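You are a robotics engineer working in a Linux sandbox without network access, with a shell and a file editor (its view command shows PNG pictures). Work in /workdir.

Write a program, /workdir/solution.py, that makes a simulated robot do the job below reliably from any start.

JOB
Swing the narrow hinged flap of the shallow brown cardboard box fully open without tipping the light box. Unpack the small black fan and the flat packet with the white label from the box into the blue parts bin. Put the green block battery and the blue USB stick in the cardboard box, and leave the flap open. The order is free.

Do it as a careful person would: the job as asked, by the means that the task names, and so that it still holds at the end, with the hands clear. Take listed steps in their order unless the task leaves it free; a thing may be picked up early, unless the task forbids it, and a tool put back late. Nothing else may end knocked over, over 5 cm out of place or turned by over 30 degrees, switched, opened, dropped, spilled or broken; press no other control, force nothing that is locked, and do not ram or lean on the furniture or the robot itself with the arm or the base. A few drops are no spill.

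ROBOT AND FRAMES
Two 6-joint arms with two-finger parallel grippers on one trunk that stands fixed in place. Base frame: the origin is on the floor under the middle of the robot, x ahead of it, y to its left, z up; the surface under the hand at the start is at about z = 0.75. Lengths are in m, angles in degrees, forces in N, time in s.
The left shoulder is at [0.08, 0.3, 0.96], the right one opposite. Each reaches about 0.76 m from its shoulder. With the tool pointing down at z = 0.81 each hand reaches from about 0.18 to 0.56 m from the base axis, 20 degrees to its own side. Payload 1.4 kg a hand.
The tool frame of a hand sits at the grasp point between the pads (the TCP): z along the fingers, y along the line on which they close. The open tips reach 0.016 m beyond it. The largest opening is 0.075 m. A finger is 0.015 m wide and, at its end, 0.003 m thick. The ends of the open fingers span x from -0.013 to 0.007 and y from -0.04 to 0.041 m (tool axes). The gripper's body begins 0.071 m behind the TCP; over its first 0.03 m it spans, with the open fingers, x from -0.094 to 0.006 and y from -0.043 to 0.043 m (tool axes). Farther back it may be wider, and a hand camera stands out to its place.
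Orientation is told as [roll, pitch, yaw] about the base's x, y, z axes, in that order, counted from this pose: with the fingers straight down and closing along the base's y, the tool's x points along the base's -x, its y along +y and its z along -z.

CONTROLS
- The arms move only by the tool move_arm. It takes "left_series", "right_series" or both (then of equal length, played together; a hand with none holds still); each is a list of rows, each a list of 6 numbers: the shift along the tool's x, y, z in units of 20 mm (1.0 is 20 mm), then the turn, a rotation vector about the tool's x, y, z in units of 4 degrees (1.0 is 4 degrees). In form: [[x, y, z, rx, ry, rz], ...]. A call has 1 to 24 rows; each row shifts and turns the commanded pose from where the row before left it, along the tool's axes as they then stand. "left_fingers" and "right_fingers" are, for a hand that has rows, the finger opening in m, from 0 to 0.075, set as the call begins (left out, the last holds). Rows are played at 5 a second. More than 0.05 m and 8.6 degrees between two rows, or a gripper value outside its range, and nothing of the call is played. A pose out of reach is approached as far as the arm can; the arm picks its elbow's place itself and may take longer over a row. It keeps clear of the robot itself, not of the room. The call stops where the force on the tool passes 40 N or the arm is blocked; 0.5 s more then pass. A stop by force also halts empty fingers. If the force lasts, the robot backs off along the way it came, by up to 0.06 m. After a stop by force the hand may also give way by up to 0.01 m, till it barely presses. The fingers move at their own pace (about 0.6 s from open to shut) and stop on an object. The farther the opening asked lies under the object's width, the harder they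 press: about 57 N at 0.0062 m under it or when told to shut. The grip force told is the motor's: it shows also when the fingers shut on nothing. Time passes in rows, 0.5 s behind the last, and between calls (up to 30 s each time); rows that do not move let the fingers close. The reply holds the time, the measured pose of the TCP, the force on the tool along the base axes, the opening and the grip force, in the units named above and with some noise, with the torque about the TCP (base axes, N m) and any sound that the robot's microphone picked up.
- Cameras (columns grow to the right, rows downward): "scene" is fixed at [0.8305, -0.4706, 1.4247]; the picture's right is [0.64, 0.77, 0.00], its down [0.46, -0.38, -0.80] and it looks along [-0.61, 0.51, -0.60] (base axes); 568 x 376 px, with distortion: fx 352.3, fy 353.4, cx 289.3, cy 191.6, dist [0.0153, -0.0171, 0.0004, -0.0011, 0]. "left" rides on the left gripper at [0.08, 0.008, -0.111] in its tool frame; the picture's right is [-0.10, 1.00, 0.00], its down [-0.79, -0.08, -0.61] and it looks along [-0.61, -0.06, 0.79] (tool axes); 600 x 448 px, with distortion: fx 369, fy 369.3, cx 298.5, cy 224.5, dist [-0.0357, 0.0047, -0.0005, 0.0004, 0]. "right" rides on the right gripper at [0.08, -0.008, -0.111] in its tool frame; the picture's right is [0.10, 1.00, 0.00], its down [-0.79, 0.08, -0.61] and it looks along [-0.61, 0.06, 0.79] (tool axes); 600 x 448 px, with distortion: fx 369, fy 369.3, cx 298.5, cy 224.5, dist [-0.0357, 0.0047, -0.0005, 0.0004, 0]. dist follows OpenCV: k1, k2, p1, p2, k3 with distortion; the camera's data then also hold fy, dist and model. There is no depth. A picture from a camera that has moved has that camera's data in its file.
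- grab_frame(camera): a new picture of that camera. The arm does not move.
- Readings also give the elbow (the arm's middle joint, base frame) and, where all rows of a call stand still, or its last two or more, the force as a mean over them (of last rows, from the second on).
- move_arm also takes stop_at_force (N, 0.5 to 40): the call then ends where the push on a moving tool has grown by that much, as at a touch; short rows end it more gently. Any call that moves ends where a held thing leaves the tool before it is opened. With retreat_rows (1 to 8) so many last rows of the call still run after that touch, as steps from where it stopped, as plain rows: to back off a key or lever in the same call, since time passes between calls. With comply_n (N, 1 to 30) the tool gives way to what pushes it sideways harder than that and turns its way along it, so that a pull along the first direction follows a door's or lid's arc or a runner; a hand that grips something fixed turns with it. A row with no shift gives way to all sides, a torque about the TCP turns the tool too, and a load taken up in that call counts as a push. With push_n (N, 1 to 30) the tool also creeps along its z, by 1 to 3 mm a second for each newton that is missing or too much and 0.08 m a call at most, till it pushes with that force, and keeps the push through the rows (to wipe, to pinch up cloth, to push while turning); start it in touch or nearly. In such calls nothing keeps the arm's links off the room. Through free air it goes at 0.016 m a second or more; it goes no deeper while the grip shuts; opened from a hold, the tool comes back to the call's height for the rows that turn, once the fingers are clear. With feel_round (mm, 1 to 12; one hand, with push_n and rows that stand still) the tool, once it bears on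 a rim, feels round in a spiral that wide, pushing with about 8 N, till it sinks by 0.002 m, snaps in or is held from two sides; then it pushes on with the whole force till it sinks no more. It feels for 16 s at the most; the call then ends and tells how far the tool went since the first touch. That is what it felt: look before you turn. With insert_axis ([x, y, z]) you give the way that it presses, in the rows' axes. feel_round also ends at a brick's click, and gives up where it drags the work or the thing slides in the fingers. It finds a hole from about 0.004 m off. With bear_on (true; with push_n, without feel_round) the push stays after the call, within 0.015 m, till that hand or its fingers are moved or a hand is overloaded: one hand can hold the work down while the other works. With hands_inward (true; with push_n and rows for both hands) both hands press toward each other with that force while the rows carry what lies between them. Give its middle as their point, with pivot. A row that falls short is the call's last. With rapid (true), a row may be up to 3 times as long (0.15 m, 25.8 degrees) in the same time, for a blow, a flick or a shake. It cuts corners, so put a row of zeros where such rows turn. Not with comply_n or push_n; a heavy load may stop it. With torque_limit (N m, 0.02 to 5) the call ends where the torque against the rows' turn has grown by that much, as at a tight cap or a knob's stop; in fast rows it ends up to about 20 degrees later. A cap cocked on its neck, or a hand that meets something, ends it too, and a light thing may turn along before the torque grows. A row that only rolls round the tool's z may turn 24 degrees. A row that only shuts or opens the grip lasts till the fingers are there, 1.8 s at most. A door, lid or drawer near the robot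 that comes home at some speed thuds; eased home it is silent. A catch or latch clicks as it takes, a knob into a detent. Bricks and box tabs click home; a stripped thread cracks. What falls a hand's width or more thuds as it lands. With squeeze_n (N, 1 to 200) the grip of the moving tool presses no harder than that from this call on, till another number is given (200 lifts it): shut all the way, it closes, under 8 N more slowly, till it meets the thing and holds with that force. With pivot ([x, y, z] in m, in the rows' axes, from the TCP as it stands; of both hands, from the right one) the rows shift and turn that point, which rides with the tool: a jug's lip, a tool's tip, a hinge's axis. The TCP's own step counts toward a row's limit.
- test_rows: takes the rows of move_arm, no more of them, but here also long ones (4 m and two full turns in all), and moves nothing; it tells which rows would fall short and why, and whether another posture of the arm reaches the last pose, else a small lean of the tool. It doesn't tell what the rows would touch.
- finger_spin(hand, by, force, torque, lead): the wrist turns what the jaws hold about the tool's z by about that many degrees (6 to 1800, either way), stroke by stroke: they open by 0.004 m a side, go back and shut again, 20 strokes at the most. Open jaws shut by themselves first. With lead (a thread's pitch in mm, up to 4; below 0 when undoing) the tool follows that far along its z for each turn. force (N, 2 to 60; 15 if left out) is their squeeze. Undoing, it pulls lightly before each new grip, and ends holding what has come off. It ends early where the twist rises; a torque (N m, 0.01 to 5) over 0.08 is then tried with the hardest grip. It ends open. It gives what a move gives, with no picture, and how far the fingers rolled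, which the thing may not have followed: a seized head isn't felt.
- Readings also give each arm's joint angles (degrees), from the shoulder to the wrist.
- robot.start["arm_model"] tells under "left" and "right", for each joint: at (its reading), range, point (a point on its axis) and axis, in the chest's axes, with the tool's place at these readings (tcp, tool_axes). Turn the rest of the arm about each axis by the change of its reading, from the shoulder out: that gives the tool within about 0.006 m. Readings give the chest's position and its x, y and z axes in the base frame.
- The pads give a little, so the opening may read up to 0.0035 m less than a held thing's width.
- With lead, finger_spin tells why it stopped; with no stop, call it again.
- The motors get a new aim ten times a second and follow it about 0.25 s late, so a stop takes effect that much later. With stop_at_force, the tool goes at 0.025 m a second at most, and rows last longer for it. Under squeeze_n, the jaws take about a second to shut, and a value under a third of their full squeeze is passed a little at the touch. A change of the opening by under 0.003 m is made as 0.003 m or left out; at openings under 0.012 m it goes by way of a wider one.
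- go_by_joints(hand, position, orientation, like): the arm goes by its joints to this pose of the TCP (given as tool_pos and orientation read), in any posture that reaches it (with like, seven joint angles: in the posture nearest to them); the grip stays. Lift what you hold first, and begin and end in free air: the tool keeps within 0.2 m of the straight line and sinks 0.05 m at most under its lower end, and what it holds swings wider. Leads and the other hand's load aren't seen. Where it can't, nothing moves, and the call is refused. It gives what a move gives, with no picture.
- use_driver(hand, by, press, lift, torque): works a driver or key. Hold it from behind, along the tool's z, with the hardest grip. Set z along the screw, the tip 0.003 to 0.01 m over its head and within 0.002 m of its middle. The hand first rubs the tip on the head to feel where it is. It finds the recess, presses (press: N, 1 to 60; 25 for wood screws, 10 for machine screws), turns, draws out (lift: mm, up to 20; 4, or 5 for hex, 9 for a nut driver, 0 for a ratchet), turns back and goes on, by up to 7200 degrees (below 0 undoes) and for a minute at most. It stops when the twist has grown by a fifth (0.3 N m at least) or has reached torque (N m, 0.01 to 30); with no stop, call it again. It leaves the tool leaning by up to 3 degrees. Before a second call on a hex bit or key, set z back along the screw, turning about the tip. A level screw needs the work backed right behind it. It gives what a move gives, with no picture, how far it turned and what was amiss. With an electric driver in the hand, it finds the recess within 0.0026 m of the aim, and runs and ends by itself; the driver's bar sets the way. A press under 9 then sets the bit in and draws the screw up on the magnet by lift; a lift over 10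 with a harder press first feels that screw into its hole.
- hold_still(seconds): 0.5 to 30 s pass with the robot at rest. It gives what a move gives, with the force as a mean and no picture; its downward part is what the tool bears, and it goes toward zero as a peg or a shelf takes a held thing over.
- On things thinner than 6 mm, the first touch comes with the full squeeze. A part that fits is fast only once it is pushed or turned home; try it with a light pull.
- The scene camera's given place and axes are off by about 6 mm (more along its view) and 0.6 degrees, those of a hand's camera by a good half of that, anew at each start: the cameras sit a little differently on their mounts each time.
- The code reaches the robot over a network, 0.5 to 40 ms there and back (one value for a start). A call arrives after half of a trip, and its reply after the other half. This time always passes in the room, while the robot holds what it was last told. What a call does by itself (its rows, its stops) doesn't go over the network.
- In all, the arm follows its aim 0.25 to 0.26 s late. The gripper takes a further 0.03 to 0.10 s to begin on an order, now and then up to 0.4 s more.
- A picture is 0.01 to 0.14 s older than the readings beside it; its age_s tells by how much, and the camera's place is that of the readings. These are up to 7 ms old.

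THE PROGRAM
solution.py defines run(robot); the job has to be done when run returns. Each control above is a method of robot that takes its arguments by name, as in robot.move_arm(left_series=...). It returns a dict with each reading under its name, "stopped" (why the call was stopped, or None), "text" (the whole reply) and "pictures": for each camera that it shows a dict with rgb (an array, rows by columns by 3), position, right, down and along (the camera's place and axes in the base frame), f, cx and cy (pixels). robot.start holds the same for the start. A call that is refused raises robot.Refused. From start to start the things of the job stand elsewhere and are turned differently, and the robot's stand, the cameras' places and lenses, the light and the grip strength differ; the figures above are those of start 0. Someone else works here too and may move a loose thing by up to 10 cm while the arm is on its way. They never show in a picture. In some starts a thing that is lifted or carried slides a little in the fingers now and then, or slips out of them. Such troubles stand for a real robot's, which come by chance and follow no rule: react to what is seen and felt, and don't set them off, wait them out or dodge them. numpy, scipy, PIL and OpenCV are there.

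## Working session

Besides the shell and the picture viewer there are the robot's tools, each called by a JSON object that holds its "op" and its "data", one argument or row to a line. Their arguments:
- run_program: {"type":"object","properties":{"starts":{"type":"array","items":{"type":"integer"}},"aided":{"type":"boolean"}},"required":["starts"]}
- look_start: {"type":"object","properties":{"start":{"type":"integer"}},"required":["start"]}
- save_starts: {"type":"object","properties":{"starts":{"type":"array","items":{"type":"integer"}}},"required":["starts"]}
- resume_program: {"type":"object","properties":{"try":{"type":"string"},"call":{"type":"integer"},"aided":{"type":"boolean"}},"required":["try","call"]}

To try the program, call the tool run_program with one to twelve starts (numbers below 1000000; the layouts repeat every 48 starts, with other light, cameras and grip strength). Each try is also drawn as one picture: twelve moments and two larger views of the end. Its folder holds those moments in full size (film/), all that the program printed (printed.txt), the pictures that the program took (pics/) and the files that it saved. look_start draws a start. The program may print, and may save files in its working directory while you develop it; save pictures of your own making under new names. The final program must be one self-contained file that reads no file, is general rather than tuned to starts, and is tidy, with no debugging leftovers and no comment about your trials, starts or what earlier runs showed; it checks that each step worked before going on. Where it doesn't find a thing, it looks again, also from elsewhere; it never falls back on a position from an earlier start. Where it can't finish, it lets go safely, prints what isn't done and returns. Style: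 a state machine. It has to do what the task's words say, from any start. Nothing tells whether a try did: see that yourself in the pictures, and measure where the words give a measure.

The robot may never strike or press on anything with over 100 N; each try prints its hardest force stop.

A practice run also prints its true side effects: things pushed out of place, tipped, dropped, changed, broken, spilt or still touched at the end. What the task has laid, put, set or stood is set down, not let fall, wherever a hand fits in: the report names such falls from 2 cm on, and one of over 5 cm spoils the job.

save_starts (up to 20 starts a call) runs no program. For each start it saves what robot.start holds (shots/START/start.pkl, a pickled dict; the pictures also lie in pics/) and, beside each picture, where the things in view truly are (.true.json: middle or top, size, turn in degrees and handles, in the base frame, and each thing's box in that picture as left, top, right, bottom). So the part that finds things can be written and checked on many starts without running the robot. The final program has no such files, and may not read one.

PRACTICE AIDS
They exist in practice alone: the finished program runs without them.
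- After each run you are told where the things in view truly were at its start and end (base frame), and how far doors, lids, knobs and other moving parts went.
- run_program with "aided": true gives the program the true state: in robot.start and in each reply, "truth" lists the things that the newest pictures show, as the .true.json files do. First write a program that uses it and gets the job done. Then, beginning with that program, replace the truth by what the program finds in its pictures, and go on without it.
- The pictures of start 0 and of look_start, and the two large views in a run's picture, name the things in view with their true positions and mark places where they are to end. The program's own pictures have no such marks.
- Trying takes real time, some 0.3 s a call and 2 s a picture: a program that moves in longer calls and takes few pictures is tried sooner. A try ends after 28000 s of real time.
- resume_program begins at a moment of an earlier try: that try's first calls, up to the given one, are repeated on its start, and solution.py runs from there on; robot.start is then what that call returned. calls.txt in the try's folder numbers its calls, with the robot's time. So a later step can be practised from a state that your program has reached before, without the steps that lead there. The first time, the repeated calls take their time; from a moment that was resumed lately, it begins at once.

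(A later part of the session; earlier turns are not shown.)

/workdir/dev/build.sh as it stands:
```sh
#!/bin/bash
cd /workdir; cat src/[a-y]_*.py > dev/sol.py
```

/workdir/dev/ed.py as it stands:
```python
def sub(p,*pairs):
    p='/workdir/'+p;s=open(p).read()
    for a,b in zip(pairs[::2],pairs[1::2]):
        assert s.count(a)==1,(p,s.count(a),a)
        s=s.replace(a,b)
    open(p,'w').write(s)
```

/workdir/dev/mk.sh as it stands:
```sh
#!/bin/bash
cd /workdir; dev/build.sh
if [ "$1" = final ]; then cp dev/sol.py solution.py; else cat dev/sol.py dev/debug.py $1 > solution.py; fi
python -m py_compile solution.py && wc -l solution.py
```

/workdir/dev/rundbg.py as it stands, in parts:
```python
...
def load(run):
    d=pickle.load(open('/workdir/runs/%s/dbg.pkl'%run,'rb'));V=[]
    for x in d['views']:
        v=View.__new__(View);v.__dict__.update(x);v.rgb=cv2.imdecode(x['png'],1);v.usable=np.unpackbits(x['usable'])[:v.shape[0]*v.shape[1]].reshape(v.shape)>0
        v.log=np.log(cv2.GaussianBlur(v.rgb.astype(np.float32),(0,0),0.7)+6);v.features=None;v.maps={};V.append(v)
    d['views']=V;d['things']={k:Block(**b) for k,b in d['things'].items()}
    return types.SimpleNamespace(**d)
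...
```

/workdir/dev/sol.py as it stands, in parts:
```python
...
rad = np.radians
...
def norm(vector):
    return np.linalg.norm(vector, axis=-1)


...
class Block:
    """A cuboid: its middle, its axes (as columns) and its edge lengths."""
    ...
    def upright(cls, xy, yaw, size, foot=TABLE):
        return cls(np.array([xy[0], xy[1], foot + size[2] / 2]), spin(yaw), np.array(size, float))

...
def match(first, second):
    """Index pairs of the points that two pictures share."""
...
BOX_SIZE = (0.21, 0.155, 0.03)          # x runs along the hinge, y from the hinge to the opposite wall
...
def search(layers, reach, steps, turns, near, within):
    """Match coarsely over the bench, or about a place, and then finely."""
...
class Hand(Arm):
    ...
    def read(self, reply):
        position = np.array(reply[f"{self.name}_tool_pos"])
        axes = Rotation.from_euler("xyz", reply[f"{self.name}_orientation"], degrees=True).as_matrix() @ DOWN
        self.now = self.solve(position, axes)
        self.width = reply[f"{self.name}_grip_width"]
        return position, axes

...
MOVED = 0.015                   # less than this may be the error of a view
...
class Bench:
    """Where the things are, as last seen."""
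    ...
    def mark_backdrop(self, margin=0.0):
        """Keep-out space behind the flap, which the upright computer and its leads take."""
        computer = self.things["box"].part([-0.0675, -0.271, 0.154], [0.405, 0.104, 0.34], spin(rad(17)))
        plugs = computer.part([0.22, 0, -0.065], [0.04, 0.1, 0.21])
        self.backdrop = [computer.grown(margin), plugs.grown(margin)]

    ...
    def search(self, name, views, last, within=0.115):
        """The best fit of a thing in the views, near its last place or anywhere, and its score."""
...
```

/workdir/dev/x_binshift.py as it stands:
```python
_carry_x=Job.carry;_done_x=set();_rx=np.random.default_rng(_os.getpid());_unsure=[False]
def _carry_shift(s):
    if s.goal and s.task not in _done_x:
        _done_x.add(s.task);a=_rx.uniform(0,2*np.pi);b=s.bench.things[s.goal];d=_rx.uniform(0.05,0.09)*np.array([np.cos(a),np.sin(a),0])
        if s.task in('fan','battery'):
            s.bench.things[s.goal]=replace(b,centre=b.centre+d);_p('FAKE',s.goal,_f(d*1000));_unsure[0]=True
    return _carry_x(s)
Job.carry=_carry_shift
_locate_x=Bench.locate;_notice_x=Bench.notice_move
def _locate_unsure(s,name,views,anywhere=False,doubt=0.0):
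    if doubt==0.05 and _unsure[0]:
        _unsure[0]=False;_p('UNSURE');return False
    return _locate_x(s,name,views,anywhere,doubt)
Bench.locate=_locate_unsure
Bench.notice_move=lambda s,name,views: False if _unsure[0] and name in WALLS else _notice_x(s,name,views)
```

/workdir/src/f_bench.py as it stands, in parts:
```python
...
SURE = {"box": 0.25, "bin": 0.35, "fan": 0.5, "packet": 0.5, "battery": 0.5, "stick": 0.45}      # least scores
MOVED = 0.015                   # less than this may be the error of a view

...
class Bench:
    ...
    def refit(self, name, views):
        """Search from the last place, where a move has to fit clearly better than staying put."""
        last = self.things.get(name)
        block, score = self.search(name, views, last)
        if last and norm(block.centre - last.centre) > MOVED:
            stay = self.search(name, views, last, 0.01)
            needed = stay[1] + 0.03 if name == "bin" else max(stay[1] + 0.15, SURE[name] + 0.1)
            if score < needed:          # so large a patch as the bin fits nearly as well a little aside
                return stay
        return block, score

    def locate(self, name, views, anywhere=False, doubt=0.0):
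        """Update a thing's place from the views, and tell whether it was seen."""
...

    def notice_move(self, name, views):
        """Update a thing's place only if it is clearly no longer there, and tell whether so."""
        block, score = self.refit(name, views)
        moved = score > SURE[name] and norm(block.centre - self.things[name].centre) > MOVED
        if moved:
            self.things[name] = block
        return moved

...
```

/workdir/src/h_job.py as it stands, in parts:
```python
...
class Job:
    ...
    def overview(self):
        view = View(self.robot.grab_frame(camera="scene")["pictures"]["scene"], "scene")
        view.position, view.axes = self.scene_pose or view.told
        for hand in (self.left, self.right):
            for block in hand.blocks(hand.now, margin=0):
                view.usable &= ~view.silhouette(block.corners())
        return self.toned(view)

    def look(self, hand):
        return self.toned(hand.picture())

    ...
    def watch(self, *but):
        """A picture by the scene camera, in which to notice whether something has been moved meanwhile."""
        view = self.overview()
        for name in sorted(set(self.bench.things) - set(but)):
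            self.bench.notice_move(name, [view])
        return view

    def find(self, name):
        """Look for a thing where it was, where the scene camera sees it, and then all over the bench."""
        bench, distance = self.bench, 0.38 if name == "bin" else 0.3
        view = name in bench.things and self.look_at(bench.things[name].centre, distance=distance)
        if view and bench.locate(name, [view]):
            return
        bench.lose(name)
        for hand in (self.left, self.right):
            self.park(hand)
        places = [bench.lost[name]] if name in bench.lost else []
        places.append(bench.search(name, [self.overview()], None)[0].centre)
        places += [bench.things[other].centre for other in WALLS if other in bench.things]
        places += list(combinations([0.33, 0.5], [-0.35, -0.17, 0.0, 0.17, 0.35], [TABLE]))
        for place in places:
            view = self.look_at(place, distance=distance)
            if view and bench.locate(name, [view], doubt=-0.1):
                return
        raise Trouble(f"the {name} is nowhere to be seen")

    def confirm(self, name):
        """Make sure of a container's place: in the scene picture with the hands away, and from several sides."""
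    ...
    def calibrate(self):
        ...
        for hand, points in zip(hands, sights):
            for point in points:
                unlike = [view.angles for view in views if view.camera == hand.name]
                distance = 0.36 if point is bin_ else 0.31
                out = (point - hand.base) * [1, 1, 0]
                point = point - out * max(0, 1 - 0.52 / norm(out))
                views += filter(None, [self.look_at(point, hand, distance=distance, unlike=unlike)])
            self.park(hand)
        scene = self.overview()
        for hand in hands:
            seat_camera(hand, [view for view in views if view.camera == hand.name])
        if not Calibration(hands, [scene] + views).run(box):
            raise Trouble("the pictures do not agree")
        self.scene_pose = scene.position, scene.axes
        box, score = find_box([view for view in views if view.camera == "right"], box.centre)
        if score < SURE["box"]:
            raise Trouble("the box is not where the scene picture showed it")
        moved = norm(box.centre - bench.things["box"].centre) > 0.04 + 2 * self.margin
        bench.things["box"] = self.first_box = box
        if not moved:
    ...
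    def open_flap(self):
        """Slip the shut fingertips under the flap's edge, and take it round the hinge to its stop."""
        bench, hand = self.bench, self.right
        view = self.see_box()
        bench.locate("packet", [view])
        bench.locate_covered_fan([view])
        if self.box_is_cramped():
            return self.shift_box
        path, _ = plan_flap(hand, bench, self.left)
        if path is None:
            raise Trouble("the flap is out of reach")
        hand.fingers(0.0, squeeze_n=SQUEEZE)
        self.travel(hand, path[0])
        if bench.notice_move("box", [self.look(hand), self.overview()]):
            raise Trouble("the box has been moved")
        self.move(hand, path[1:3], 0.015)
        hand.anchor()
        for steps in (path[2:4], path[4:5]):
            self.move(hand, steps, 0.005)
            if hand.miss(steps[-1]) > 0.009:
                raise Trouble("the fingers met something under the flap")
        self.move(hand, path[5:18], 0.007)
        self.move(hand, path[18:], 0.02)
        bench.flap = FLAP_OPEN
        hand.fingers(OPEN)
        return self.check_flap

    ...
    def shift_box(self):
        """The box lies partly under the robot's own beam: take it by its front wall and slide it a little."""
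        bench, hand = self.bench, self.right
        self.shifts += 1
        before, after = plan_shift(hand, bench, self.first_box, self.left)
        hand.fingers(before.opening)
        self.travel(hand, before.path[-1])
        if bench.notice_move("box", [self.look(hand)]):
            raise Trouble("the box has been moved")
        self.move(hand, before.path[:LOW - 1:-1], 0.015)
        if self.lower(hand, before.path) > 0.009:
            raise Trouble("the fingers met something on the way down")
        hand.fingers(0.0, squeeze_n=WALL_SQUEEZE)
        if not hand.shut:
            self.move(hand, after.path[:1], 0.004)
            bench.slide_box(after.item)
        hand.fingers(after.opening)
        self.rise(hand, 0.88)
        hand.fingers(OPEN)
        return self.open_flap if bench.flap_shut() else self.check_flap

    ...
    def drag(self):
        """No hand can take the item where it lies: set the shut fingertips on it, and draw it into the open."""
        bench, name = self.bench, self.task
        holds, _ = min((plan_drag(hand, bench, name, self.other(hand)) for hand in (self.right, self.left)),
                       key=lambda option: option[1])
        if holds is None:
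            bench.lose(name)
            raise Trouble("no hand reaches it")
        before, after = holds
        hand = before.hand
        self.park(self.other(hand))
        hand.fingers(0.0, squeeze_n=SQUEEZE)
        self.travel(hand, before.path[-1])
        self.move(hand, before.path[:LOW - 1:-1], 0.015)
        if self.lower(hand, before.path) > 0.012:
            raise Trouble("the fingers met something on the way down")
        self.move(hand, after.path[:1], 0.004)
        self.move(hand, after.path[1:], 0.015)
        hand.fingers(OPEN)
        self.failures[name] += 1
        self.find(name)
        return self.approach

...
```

```bash
cd /workdir; for s in 223 224 225 227 218 215; do echo == $s; awk '/CONFIRM/{c=1} /PLACE|TROUBLE/{if(c)print; c=0} c&&/see (bin|box) \[[0-9]+, [0-9]+/{print}' runs/035_start$s/log.txt | cut -c1-110; done; grep -B6 -A14 "TROUBLE" runs/035_start227/log.txt | cut -c1-130
```

```text
== 223
 273/430 #103   see bin [34, 35] 0.74 [351 262 812] yaw 159 [235 148 125]  moved [50 -26]
 280/451 #106   see bin [37, 36] 0.57 [351 262 812] yaw 160 [235 148 125]  moved [0 0]
 280/451 #106 PLACE fan
 463/820 #180   see box [60, 61] 0.76 [468 -218 765] yaw 3 [210 155 30]  moved [-56 57]
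 467/844 #183   see box [63, 62] 0.52 [469 -218 765] yaw 2 [210 155 30]  moved [1 0]
 467/844 #183 PLACE battery
== 224
 263/422 #99   see bin [34, 35] 0.76 [426 176 812] yaw 86 [235 148 125]  moved [46 19]
 267/441 #102   see bin [37, 36] 0.18 [423 133 812] yaw 84 [235 148 125]  moved [-3 -43]
 283/464 #107   see bin [38, 39] 0.79 [427 176 812] yaw 85 [235 148 125]  moved [1 0]
 283/464 #107 PLACE fan
 555/1040 #193   see box [64, 65] 0.57 [512 -175 765] yaw 1 [210 155 30]  moved [21 78]
 558/1061 #196   see box [67, 66] 0.45 [512 -175 765] yaw 2 [210 155 30]  moved [0 0]
 558/1061 #196 PLACE battery
== 225
 266/431 #99   see bin [34, 35] 0.72 [455 310 812] yaw 151 [235 148 125]  moved [-26 -62]
 275/456 #103   see bin [37, 36] 0.57 [455 310 812] yaw 148 [235 148 125]  moved [0 0]
 275/456 #103 PLACE fan
 473/864 #181   see box [59, 60] 0.71 [568 -135 765] yaw 2 [210 155 30]  moved [-59 10]
 478/892 #184   see box [62, 61] 0.62 [568 -132 765] yaw 2 [210 155 30]  moved [0 3]
 478/892 #184 PLACE battery
== 227
 322/529 #119   see bin [39, 40] 0.82 [420 246 812] yaw 106 [235 148 125]  moved [-34 71]
 331/563 #123   see bin [42, 41] 0.47 [419 247 812] yaw 106 [235 148 125]  moved [-1 1]
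 331/563 #123 PLACE fan
 505/937 #194   see box [64, 65] 0.51 [518 -177 765] yaw 1 [210 155 30]  moved [59 47]
 515/978 #198   see box [67, 66] 0.53 [518 -176 765] yaw 1 [210 155 30]  moved [0 1]
 515/979 #198 PLACE battery
== 218
 258/423 #100   see bin [34, 35] 0.77 [356 264 812] yaw 68 [235 148 125]  moved [52 -10]
 262/441 #103   see bin [37, 36] 0.63 [356 264 812] yaw 66 [235 148 125]  moved [0 0]
 262/441 #103 PLACE fan
 480/905 #182   see box [60, 61] 0.54 [453 -130 765] yaw 1 [210 155 30]  moved [33 60]
 484/930 #185   see box [63, 62] 0.46 [453 -131 765] yaw 1 [210 155 30]  moved [0 -1]
 484/930 #185 PLACE battery
== 215
 223/358 #89   see bin [30, 31] 0.73 [520 -38 812] yaw 30 [235 148 125]  moved [21 -70]
 233/387 #93   see bin [33, 32] 0.39 [521 -36 812] yaw 30 [235 148 125]  moved [1 2]
 233/387 #93 PLACE fan
 356/635 #144   see box [49, 50] 0.44 [254 -460 765] yaw -36 [210 155 30]  moved [55 -31]
 366/667 #148   see box [52, 51] 0.53 [255 -461 765] yaw -35 [210 155 30]  moved [1 -1]
 366/667 #148 PLACE battery
 194/292 #69 PICK fan
 198/296 #70     play r 9 [510 -216 787] miss [-0.4 0.9 0.2] w74.9 F [0 -1 2] 
 200/299 #71     play r 8 [509 -216 776] miss [-1.4 0.9 0.6] w74.9 F [0 0 1] 
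 202/302 #72     play r 2 [507 -216 772] miss [-2.7 0.5 -3.4] w59.5 F [3 0 1] {'right_fingers': 0.0, 'squeeze_n': 30}
 204/305 #73    !! stopped in row 7 (right hand): the held thing left the tool; the commanded pose is now the measured one {}
 204/305 #73     play r 12 [507 -215 846] miss [-2.8 1.5 -39.2] w34.7 F [-4 -1 -1] 
 204/305 #73 TROUBLE the right hand was stopped: stopped in row 7 (right hand): the held thing left the tool; the commanded pose i
 204/305 #73 RECOVER fan
 208/311 #75     play r 10 [508 -216 930] miss [0.8 -0.1 -0.4] w0.0 F [-5 -1 -1] 
 210/313 #76     play r 2 [509 -216 929] miss [1.4 -0.0 -1.0] w74.9 F [3 0 1] {'right_fingers': 0.075}
 210/313 #76 FIND fan fan
 213/320 #77     play r 16 [306 -254 961] miss [0.4 2.1 1.0] w74.9 F [3 2 0] 
 213/321 #78     view 26 scene
 213/324 #78   see fan [26] 0.72 [505 -217 766] yaw 7 [60 60 25]  
 221/332 #79     play r 17 [500 -190 898] miss [-0.8 -1.6 -0.5] w74.9 F [-5 -2 -0] 
 221/333 #80     view 27 right
 221/337 #80   see fan [27] 0.77 [504 -216 766] yaw 95 [60 60 25]  
 221/337 #80 APPROACH fan
 221/337 #80 PLAN fan
 221/340 #80   plan right -> None cost 1.1 lean 0 roll -80 open 75 cpu 3.0
 228/347 #81     play r 2 [500 -190 898] miss [-0.3 -0.4 -0.2] w74.9 F [-5 -4 -1] {'right_fingers': 0.075}
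```

```bash
cd /workdir && python - <<'E'
import glob,re
n=0;tot=0
for f in sorted(glob.glob('runs/0*_start*/log.txt')):
    L=open(f).read().splitlines();t0=None;state=None
    for i,l in enumerate(L):
        m=re.match(r' *(\d+)/\d+ #(\d+) (.*)',l)
        if not m: continue
        t=int(m.group(1));r=m.group(3)
        s=re.match(r'([A-Z_]+) (\w+)',r)
        if s and s.group(1)!='TROUBLE': state=s.group(1);task=s.group(2)
        if 'squeeze_n' in r and state=='PICK': t0=t;n+=1;p0=re.search(r'\[(.*?)\]',r).group(1)
        if 'left the tool' in r and '!!' in r:
            print(f[5:-8],task,state,'dt',t-t0 if t0 else None,'from',p0,'at',re.search(r'\[(.*?)\]',L[i+1]).group(1))
print(n,'picks')
E
```

```text
017_start7 fan PICK dt 2 from 552 -153 774 at 552 -155 840
018_start15 fan PLACE dt 20 from 350 -67 770 at 370 252 866
018_start18 battery CARRY dt 5 from 399 17 788 at 371 -37 897
019_start21 fan PICK dt 4 from 215 -488 775 at 218 -488 884
022_start38 fan PICK dt 3 from 562 -154 774 at 560 -155 871
022_start38 fan PICK dt 2 from 567 -154 774 at 566 -154 830
025_start57 fan CARRY dt 11 from 419 16 770 at 414 258 918
025_start60 packet CARRY dt 11 from 376 -41 770 at 468 263 920
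034_start218 fan PICK dt 3 from 444 18 771 at 443 19 875
034_start218 battery PICK dt 3 from 362 34 789 at 365 33 847
034_start220 fan PICK dt 2 from 397 78 768 at 398 77 825
035_start227 fan PICK dt 2 from 507 -216 772 at 507 -215 846
529 picks
```

```bash
cd /workdir && export OMP_NUM_THREADS=1 && python - <<'E'
import sys;sys.path.insert(0,'dev')
from ed import sub
sub('src/h_job.py',
'''        bench, name = self.bench, self.task
        holds, _ = min(''','''        bench, name = self.bench, self.task
        last = bench.things[name]
        self.find(name)
        if norm(bench.things[name].centre - last.centre) > MOVED:
            return self.approach
        holds, _ = min(''')
E
dev/build.sh
cat > dev/flapmove.py <<'E'
import sys,glob,re,os;sys.path.insert(0,'/workdir/dev')
from rundbg import *
part=int(sys.argv[1]);rng=np.random.default_rng(part);cases=[]
for f in sorted(glob.glob('/workdir/runs/03*_start*/log.txt')+glob.glob('/workdir/runs/02[2-8]_start*/log.txt')):
    run=f.split('/')[-2]
    if not os.path.exists(f[:-7]+'dbg.pkl'): continue
    state=None
    for l in open(f):
        m=re.search(r'#\d+ ([A-Z_]+) ',l)
        if m: state=m.group(1)
        m=re.search(r'see box \[(\d+), (\d+)\] (-?[\d.]+) \[(-?\d+) (-?\d+) \d+\] yaw (-?\d+).*moved \[(-?\d+) (-?\d+)\]',l)
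        if m and state=='OPEN_FLAP':
            cases.append((run,[int(m.group(1)),int(m.group(2))],np.array([int(m.group(4)),int(m.group(5))])/1000,rad(int(m.group(6))),float(m.group(3))));break
print('scores',np.percentile([c[4] for c in cases],[0,10,50,90]))
n=miss=0
for run,idx,xy,yaw,sc in cases[part::2][:26]:
    d=load(run);views=[d.views[k] for k in idx]
    for trial in range(3):
        b=Bench();a=rng.uniform(0,2*np.pi);r=rng.uniform(0.025,0.1)
        b.things['box']=Block.upright(xy+r*np.array([np.cos(a),np.sin(a)]),yaw,BOX_SIZE);b.mark_backdrop()
        f=b.search('box',views,b.things['box'])[1];s=b.search('box',views,b.things['box'],0.01)[1]
        n+=1
        if not (f>=max(s+0.15,0.35)): miss+=1;print('MISS',run,'shift %.0f dir %.0f best %.2f stay %.2f'%(r*1000,np.degrees(a-yaw)%360,f,s),flush=True)
print(n,miss)
E
(timeout 560 python dev/flapmove.py 0 > /tmp/m0.txt 2>&1 & timeout 560 python dev/flapmove.py 1 > /tmp/m1.txt 2>&1; wait); cat /tmp/m0.txt /tmp/m1.txt
```

```text
scores [0.21  0.25  0.38  0.436]
MISS 022_start33 shift 26 dir 14 best 0.40 stay 0.31
MISS 022_start36 shift 80 dir 217 best 0.26 stay 0.03
MISS 022_start36 shift 95 dir 195 best 0.26 stay 0.08
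MISS 022_start36 shift 25 dir 293 best 0.27 stay 0.15
MISS 022_start40 shift 57 dir 105 best 0.31 stay 0.06
MISS 022_start40 shift 34 dir 7 best 0.31 stay 0.19
MISS 022_start40 shift 74 dir 238 best 0.32 stay 0.05
MISS 023_start42 shift 79 dir 48 best 0.23 stay 0.05
MISS 023_start42 shift 48 dir 188 best 0.23 stay 0.06
MISS 023_start61 shift 50 dir 237 best 0.31 stay 0.04
MISS 023_start61 shift 92 dir 164 best 0.31 stay 0.02
MISS 023_start61 shift 72 dir 105 best 0.31 stay 0.02
MISS 025_start54 shift 97 dir 197 best 0.34 stay 0.06
MISS 025_start54 shift 57 dir 218 best 0.34 stay 0.06
MISS 025_start54 shift 100 dir 261 best 0.35 stay 0.05
MISS 025_start60 shift 60 dir 340 best 0.22 stay 0.06
MISS 025_start60 shift 84 dir 189 best 0.22 stay 0.10
MISS 025_start74 shift 80 dir 147 best 0.24 stay 0.02
MISS 025_start74 shift 95 dir 254 best 0.31 stay 0.13
MISS 025_start74 shift 80 dir 39 best 0.24 stay 0.06
MISS 027_start50 shift 90 dir 4 best 0.34 stay 0.22
MISS 027_start71 shift 98 dir 92 best 0.34 stay 0.10
MISS 027_start71 shift 87 dir 358 best 0.34 stay 0.17
MISS 027_start71 shift 42 dir 211 best 0.35 stay 0.07
MISS 030_start202 shift 30 dir 0 best 0.39 stay 0.31
MISS 030_start206 shift 57 dir 154 best 0.33 stay 0.07
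MISS 030_start206 shift 67 dir 18 best 0.33 stay 0.11
MISS 030_start206 shift 43 dir 123 best 0.33 stay 0.07
MISS 031_start200 shift 42 dir 319 best 0.25 stay 0.11
MISS 031_start200 shift 47 dir 44 best 0.25 stay 0.05
MISS 031_start200 shift 67 dir 210 best 0.25 stay 0.06
MISS 031_start204 shift 53 dir 344 best 0.35 stay 0.08
MISS 031_start204 shift 70 dir 198 best 0.35 stay 0.07
MISS 031_start204 shift 36 dir 304 best 0.35 stay 0.10
MISS 031_start207 shift 93 dir 143 best 0.26 stay 0.01
MISS 031_start207 shift 87 dir 13 best 0.25 stay 0.04
MISS 031_start207 shift 87 dir 147 best 0.25 stay 0.02
MISS 032_start200 shift 52 dir 3 best 0.26 stay 0.20
MISS 032_start200 shift 74 dir 27 best 0.25 stay 0.03
MISS 032_start200 shift 78 dir 98 best 0.26 stay 0.04
78 40
scores [0.21  0.25  0.38  0.436]
MISS 022_start37 shift 56 dir 296 best 0.35 stay 0.06
MISS 022_start37 shift 27 dir 196 best 0.35 stay 0.30
MISS 022_start37 shift 65 dir 269 best 0.35 stay 0.06
MISS 022_start39 shift 84 dir 116 best 0.23 stay 0.03
MISS 022_start39 shift 59 dir 106 best 0.23 stay 0.06
MISS 022_start39 shift 55 dir 45 best 0.23 stay 0.07
MISS 023_start41 shift 79 dir 343 best 0.24 stay 0.05
MISS 023_start41 shift 46 dir 192 best 0.23 stay 0.14
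MISS 023_start41 shift 98 dir 55 best 0.24 stay 0.05
MISS 023_start44 shift 34 dir 182 best 0.39 stay 0.34
MISS 024_start69 shift 31 dir 103 best 0.43 stay 0.32
MISS 025_start106 shift 73 dir 104 best 0.27 stay 0.06
MISS 025_start106 shift 97 dir 317 best 0.27 stay 0.02
MISS 025_start106 shift 61 dir 81 best 0.27 stay 0.12
MISS 025_start57 shift 94 dir 239 best 0.35 stay 0.08
MISS 025_start71 shift 91 dir 333 best 0.30 stay 0.04
MISS 025_start71 shift 43 dir 273 best 0.30 stay 0.11
MISS 025_start71 shift 41 dir 312 best 0.30 stay 0.10
MISS 026_start71 shift 30 dir 336 best 0.33 stay 0.11
MISS 026_start71 shift 37 dir 334 best 0.33 stay 0.10
MISS 026_start71 shift 49 dir 172 best 0.33 stay 0.14
MISS 027_start61 shift 25 dir 166 best 0.36 stay 0.26
MISS 028_start78 shift 43 dir 358 best 0.41 stay 0.33
MISS 030_start62 shift 88 dir 237 best 0.35 stay 0.04
MISS 030_start62 shift 52 dir 288 best 0.35 stay 0.09
MISS 030_start62 shift 53 dir 187 best 0.35 stay 0.23
78 26
```

```bash
cd /workdir && python - <<'E'
import glob,re,collections
rows=collections.defaultdict(list);tot=collections.Counter()
for f in sorted(glob.glob('runs/0[23]*_start*/log.txt')+glob.glob('runs/01[6-9]*_start*/log.txt')):
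    L=open(f).read().splitlines();state=None;cam={};fake=False
    for i,l in enumerate(L):
        m=re.search(r'#\d+ ([A-Z_]+) ',l)
        if m: state=m.group(1)
        if 'FAKE box' in l: fake=True
        if state=='PLACE': fake=False
        m=re.search(r'view (\d+) (\w+)',l)
        if m: cam[m.group(1)]=m.group(2)[0]
        m=re.search(r'see box \[(.*?)\] (-?[\d.]+) .*moved \[(-?\d+) (-?\d+)\]',l)
        if m and not fake:
            key=(state,''.join(cam.get(k,'?') for k in m.group(1).split(', ')));tot[key]+=1
            st=re.search(r'stay box \[.*?\] (-?[\d.]+)',L[i+1])
            if st: rows[key].append((round(float(m.group(2))-float(st.group(1)),2),float(m.group(2)),int(m.group(3)),int(m.group(4)),f[5:-8].replace('start','')))
for k in sorted(tot):
    r=sorted(rows[k],reverse=True);print(k,tot[k],len(r));print('    ',[x for x in r if x[0]>0.05][:14])
E
```

```text
('CARRY', 'ls') 6 0
     []
('CARRY', 'rs') 185 11
     [(0.21, 0.39, -8, -15, '034_217'), (0.2, 0.47, -22, -38, '018_15'), (0.06, 0.38, 29, 5, '023_59')]
('CARRY', 's') 504 126
     [(0.46, 0.55, 11, 17, '034_217'), (0.17, 0.24, 11, 18, '034_217'), (0.17, 0.23, 55, 7, '028_61'), (0.16, 0.21, 59, 4, '023_61'), (0.15, 0.29, 24, 41, '022_40'), (0.15, 0.22, 55, 11, '025_60'), (0.15, 0.18, 62, 11, '035_223'), (0.15, 0.17, 57, 14, '023_42'), (0.14, 0.19, 55, 7, '027_61'), (0.14, 0.14, 83, 2, '019_23'), (0.13, 0.16, 49, 9, '025_106'), (0.12, 0.45, -22, 0, '018_15'), (0.12, 0.32, 36, 26, '028_61'), (0.11, 0.35, 36, 26, '027_61')]
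('CHECK_FLAP', 'r') 113 4
     [(0.38, 0.47, -71, -10, '016_3'), (0.38, 0.43, -72, -9, '016_13'), (0.35, 0.38, -11, -45, '016_13'), (0.34, 0.36, -12, -45, '016_3')]
('CONFIRM', 's') 6 0
     []
('INSPECT', 'r') 91 0
     []
('OPEN_FLAP', 'r') 150 0
     []
('OPEN_FLAP', 'rs') 114 28
     [(0.07, 0.27, 26, -1, '033_210'), (0.06, 0.26, 26, 2, '035_218')]
('PLACE', 'ls') 5 0
     []
('PLACE', 'rs') 168 4
     []
('PLAN', 's') 543 120
     [(0.25, 0.53, 6, 14, '034_217'), (0.21, 0.29, 54, 5, '028_61'), (0.2, 0.29, 54, 4, '027_61'), (0.19, 0.37, 21, 37, '018_15'), (0.19, 0.28, 13, 17, '034_217'), (0.19, 0.27, 58, 2, '023_61'), (0.19, 0.25, 47, 18, '025_106'), (0.17, 0.26, 50, 0, '017_3'), (0.17, 0.23, 47, 18, '025_106'), (0.16, 0.23, 37, 4, '024_58'), (0.15, 0.31, 26, 38, '018_15'), (0.15, 0.24, 46, 0, '024_95'), (0.15, 0.24, 40, 2, '019_10'), (0.15, 0.21, 52, 9, '027_61')]
('SHIFT_BOX', 'r') 52 0
     []
```

```bash
cd /workdir && export OMP_NUM_THREADS=1 && python - <<'E'
import sys;sys.path.insert(0,'dev')
from ed import sub
sub('src/f_bench.py',
'''            needed = stay[1] + 0.03 if name == "bin" else max(stay[1] + 0.15, SURE[name] + 0.1)
            if score < needed:          # so large a patch as the bin fits nearly as well a little aside
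''','''            if score < (stay[1] + LEADS[name] if name in LEADS else max(stay[1] + 0.15, SURE[name] + 0.1)):
''',
'''MOVED = 0.015 ''','''LEADS = {"box": 0.1, "bin": 0.03}       # by how much a container has to fit a new place better than its old one
MOVED = 0.015 ''',
'''    def notice_move(self, name, views):''','''    def notice_move(self, name, views, doubt=0.0):''',
'''moved = score > SURE[name] and''','''moved = score > SURE[name] - doubt and''')
sub('src/h_job.py',
'''            self.bench.notice_move(name, [view])
''','''            self.bench.notice_move(name, [view], doubt=-0.13 * (name == "box"))     # from afar its rim is faint
''',
'''bench.notice_move("box", [self.look(hand), self.overview()]):''','''bench.notice_move("box", [self.look(hand), self.overview()], doubt=0.1):''',
'''bench.notice_move("box", [self.look(hand)]):''','''bench.notice_move("box", [self.look(hand)], doubt=0.1):''')
E
dev/build.sh
python - <<'E'
s=open('/workdir/dev/flapmove.py').read()
a=s.index("        f=b.search(")
s=s[:a]+'''        old=b.things['box'];n+=1
        if not b.notice_move('box',views,0.1): miss+=1;print('MISS',run,'shift %.0f dir %.0f'%(r*1000,np.degrees(a-yaw)%360),flush=True)
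        b.things['box']=old;ok=b.locate('box',[d.views[idx[0]-1]]);e=norm(b.things['box'].centre[:2]-xy)
        if not ok or e>0.015: print('  above',run,ok,'shift %.0f dir %.0f err %.0f'%(r*1000,np.degrees(a-yaw)%360,e*1000),flush=True)
print(n,miss)
'''
open('/workdir/dev/flapmove.py','w').write(s)
E
(timeout 560 python dev/flapmove.py 0 > /tmp/m0.txt 2>&1 & timeout 560 python dev/flapmove.py 1 > /tmp/m1.txt 2>&1; wait); cat /tmp/m0.txt /tmp/m1.txt
```

```text
scores [0.21  0.25  0.38  0.436]
MISS 022_start33 shift 26 dir 14
  above 022_start36 True shift 80 dir 217 err 25
  above 022_start36 True shift 95 dir 195 err 26
  above 022_start36 True shift 25 dir 293 err 25
  above 025_start74 True shift 80 dir 147 err 26
  above 025_start74 True shift 95 dir 254 err 25
  above 025_start74 True shift 80 dir 39 err 25
MISS 030_start202 shift 30 dir 0
  above 030_start202 False shift 30 dir 0 err 30
  above 031_start207 True shift 93 dir 143 err 27
  above 031_start207 True shift 87 dir 13 err 27
  above 031_start207 True shift 87 dir 147 err 27
MISS 032_start200 shift 52 dir 3
78 3
scores [0.21  0.25  0.38  0.436]
MISS 022_start37 shift 27 dir 196
  above 022_start39 True shift 84 dir 116 err 24
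  above 022_start39 True shift 59 dir 106 err 24
  above 022_start39 True shift 55 dir 45 err 24
  above 023_start41 True shift 79 dir 343 err 25
MISS 023_start41 shift 46 dir 192
  above 023_start41 True shift 46 dir 192 err 25
  above 023_start41 True shift 98 dir 55 err 25
MISS 023_start44 shift 34 dir 182
MISS 027_start61 shift 25 dir 166
MISS 028_start78 shift 43 dir 358
78 5
```

```bash
cd /workdir && export OMP_NUM_THREADS=1 && python - <<'E'
import sys;sys.path.insert(0,'dev')
from ed import sub
sub('src/h_job.py',
'''        places = [bench.lost[name]] if name in bench.lost else []
        places.append(bench.search(name, [self.overview()], None)[0].centre)
''','''        scene = self.overview()
        places = [bench.lost[name]] if name in bench.lost else []
        places.append(bench.search(name, [scene], None)[0].centre)
''',
'''            if view and bench.locate(name, [view], doubt=-0.1):''','''            if view and bench.locate(name, [view, scene] if name == "bin" else [view], doubt=-0.1):''')
E
dev/mk.sh; awk 'length>120' solution.py | head -3 | cut -c1-60; cp -r src src_bak_2200
(timeout 500 python dev/movetest.py box 0 4 > /tmp/m0.txt 2>&1 & timeout 500 python dev/movetest.py box 1 4 > /tmp/m1.txt 2>&1; wait); cat /tmp/m0.txt /tmp/m1.txt
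```

```text
2053 solution.py
_N=dict(fan='spare case fan',packet='screw packet',battery='
    _p('    play',s.name[0],len(path),_f(p*1000),'miss',_f(d
    return dict({k:getattr(v,k) for k in 'camera angles open
WRONG 033_start216 [60, 59] shift 59 err 31 scene 59 dyaw 0
WRONG 033_start216 [60, 59] shift 56 err 31 scene 56 dyaw 1
still 24 sure&right 24 sure&wrong 0 unsure&right 0 unsure&wrong 0 | scene alone wrong 0
moved 72 sure&right 70 sure&wrong 2 unsure&right 0 unsure&wrong 0 | scene alone wrong 46
WRONG 027_start50 [57, 56] shift 76 err 34 scene 34 dyaw 0
WRONG 027_start50 [57, 56] shift 91 err 34 scene 34 dyaw 0
WRONG 027_start50 [57, 56] shift 87 err 34 scene 34 dyaw 0
WRONG 033_start208 [53, 52] shift 50 err 26 scene 26 dyaw 0
WRONG 033_start208 [53, 52] shift 52 err 26 scene 26 dyaw 0
WRONG 035_start223 [70, 69] shift 65 err 55 scene 65 dyaw 1
still 26 sure&right 25 sure&wrong 0 unsure&right 1 unsure&wrong 0 | scene alone wrong 0
moved 78 sure&right 69 sure&wrong 6 unsure&right 0 unsure&wrong 3 | scene alone wrong 55
```

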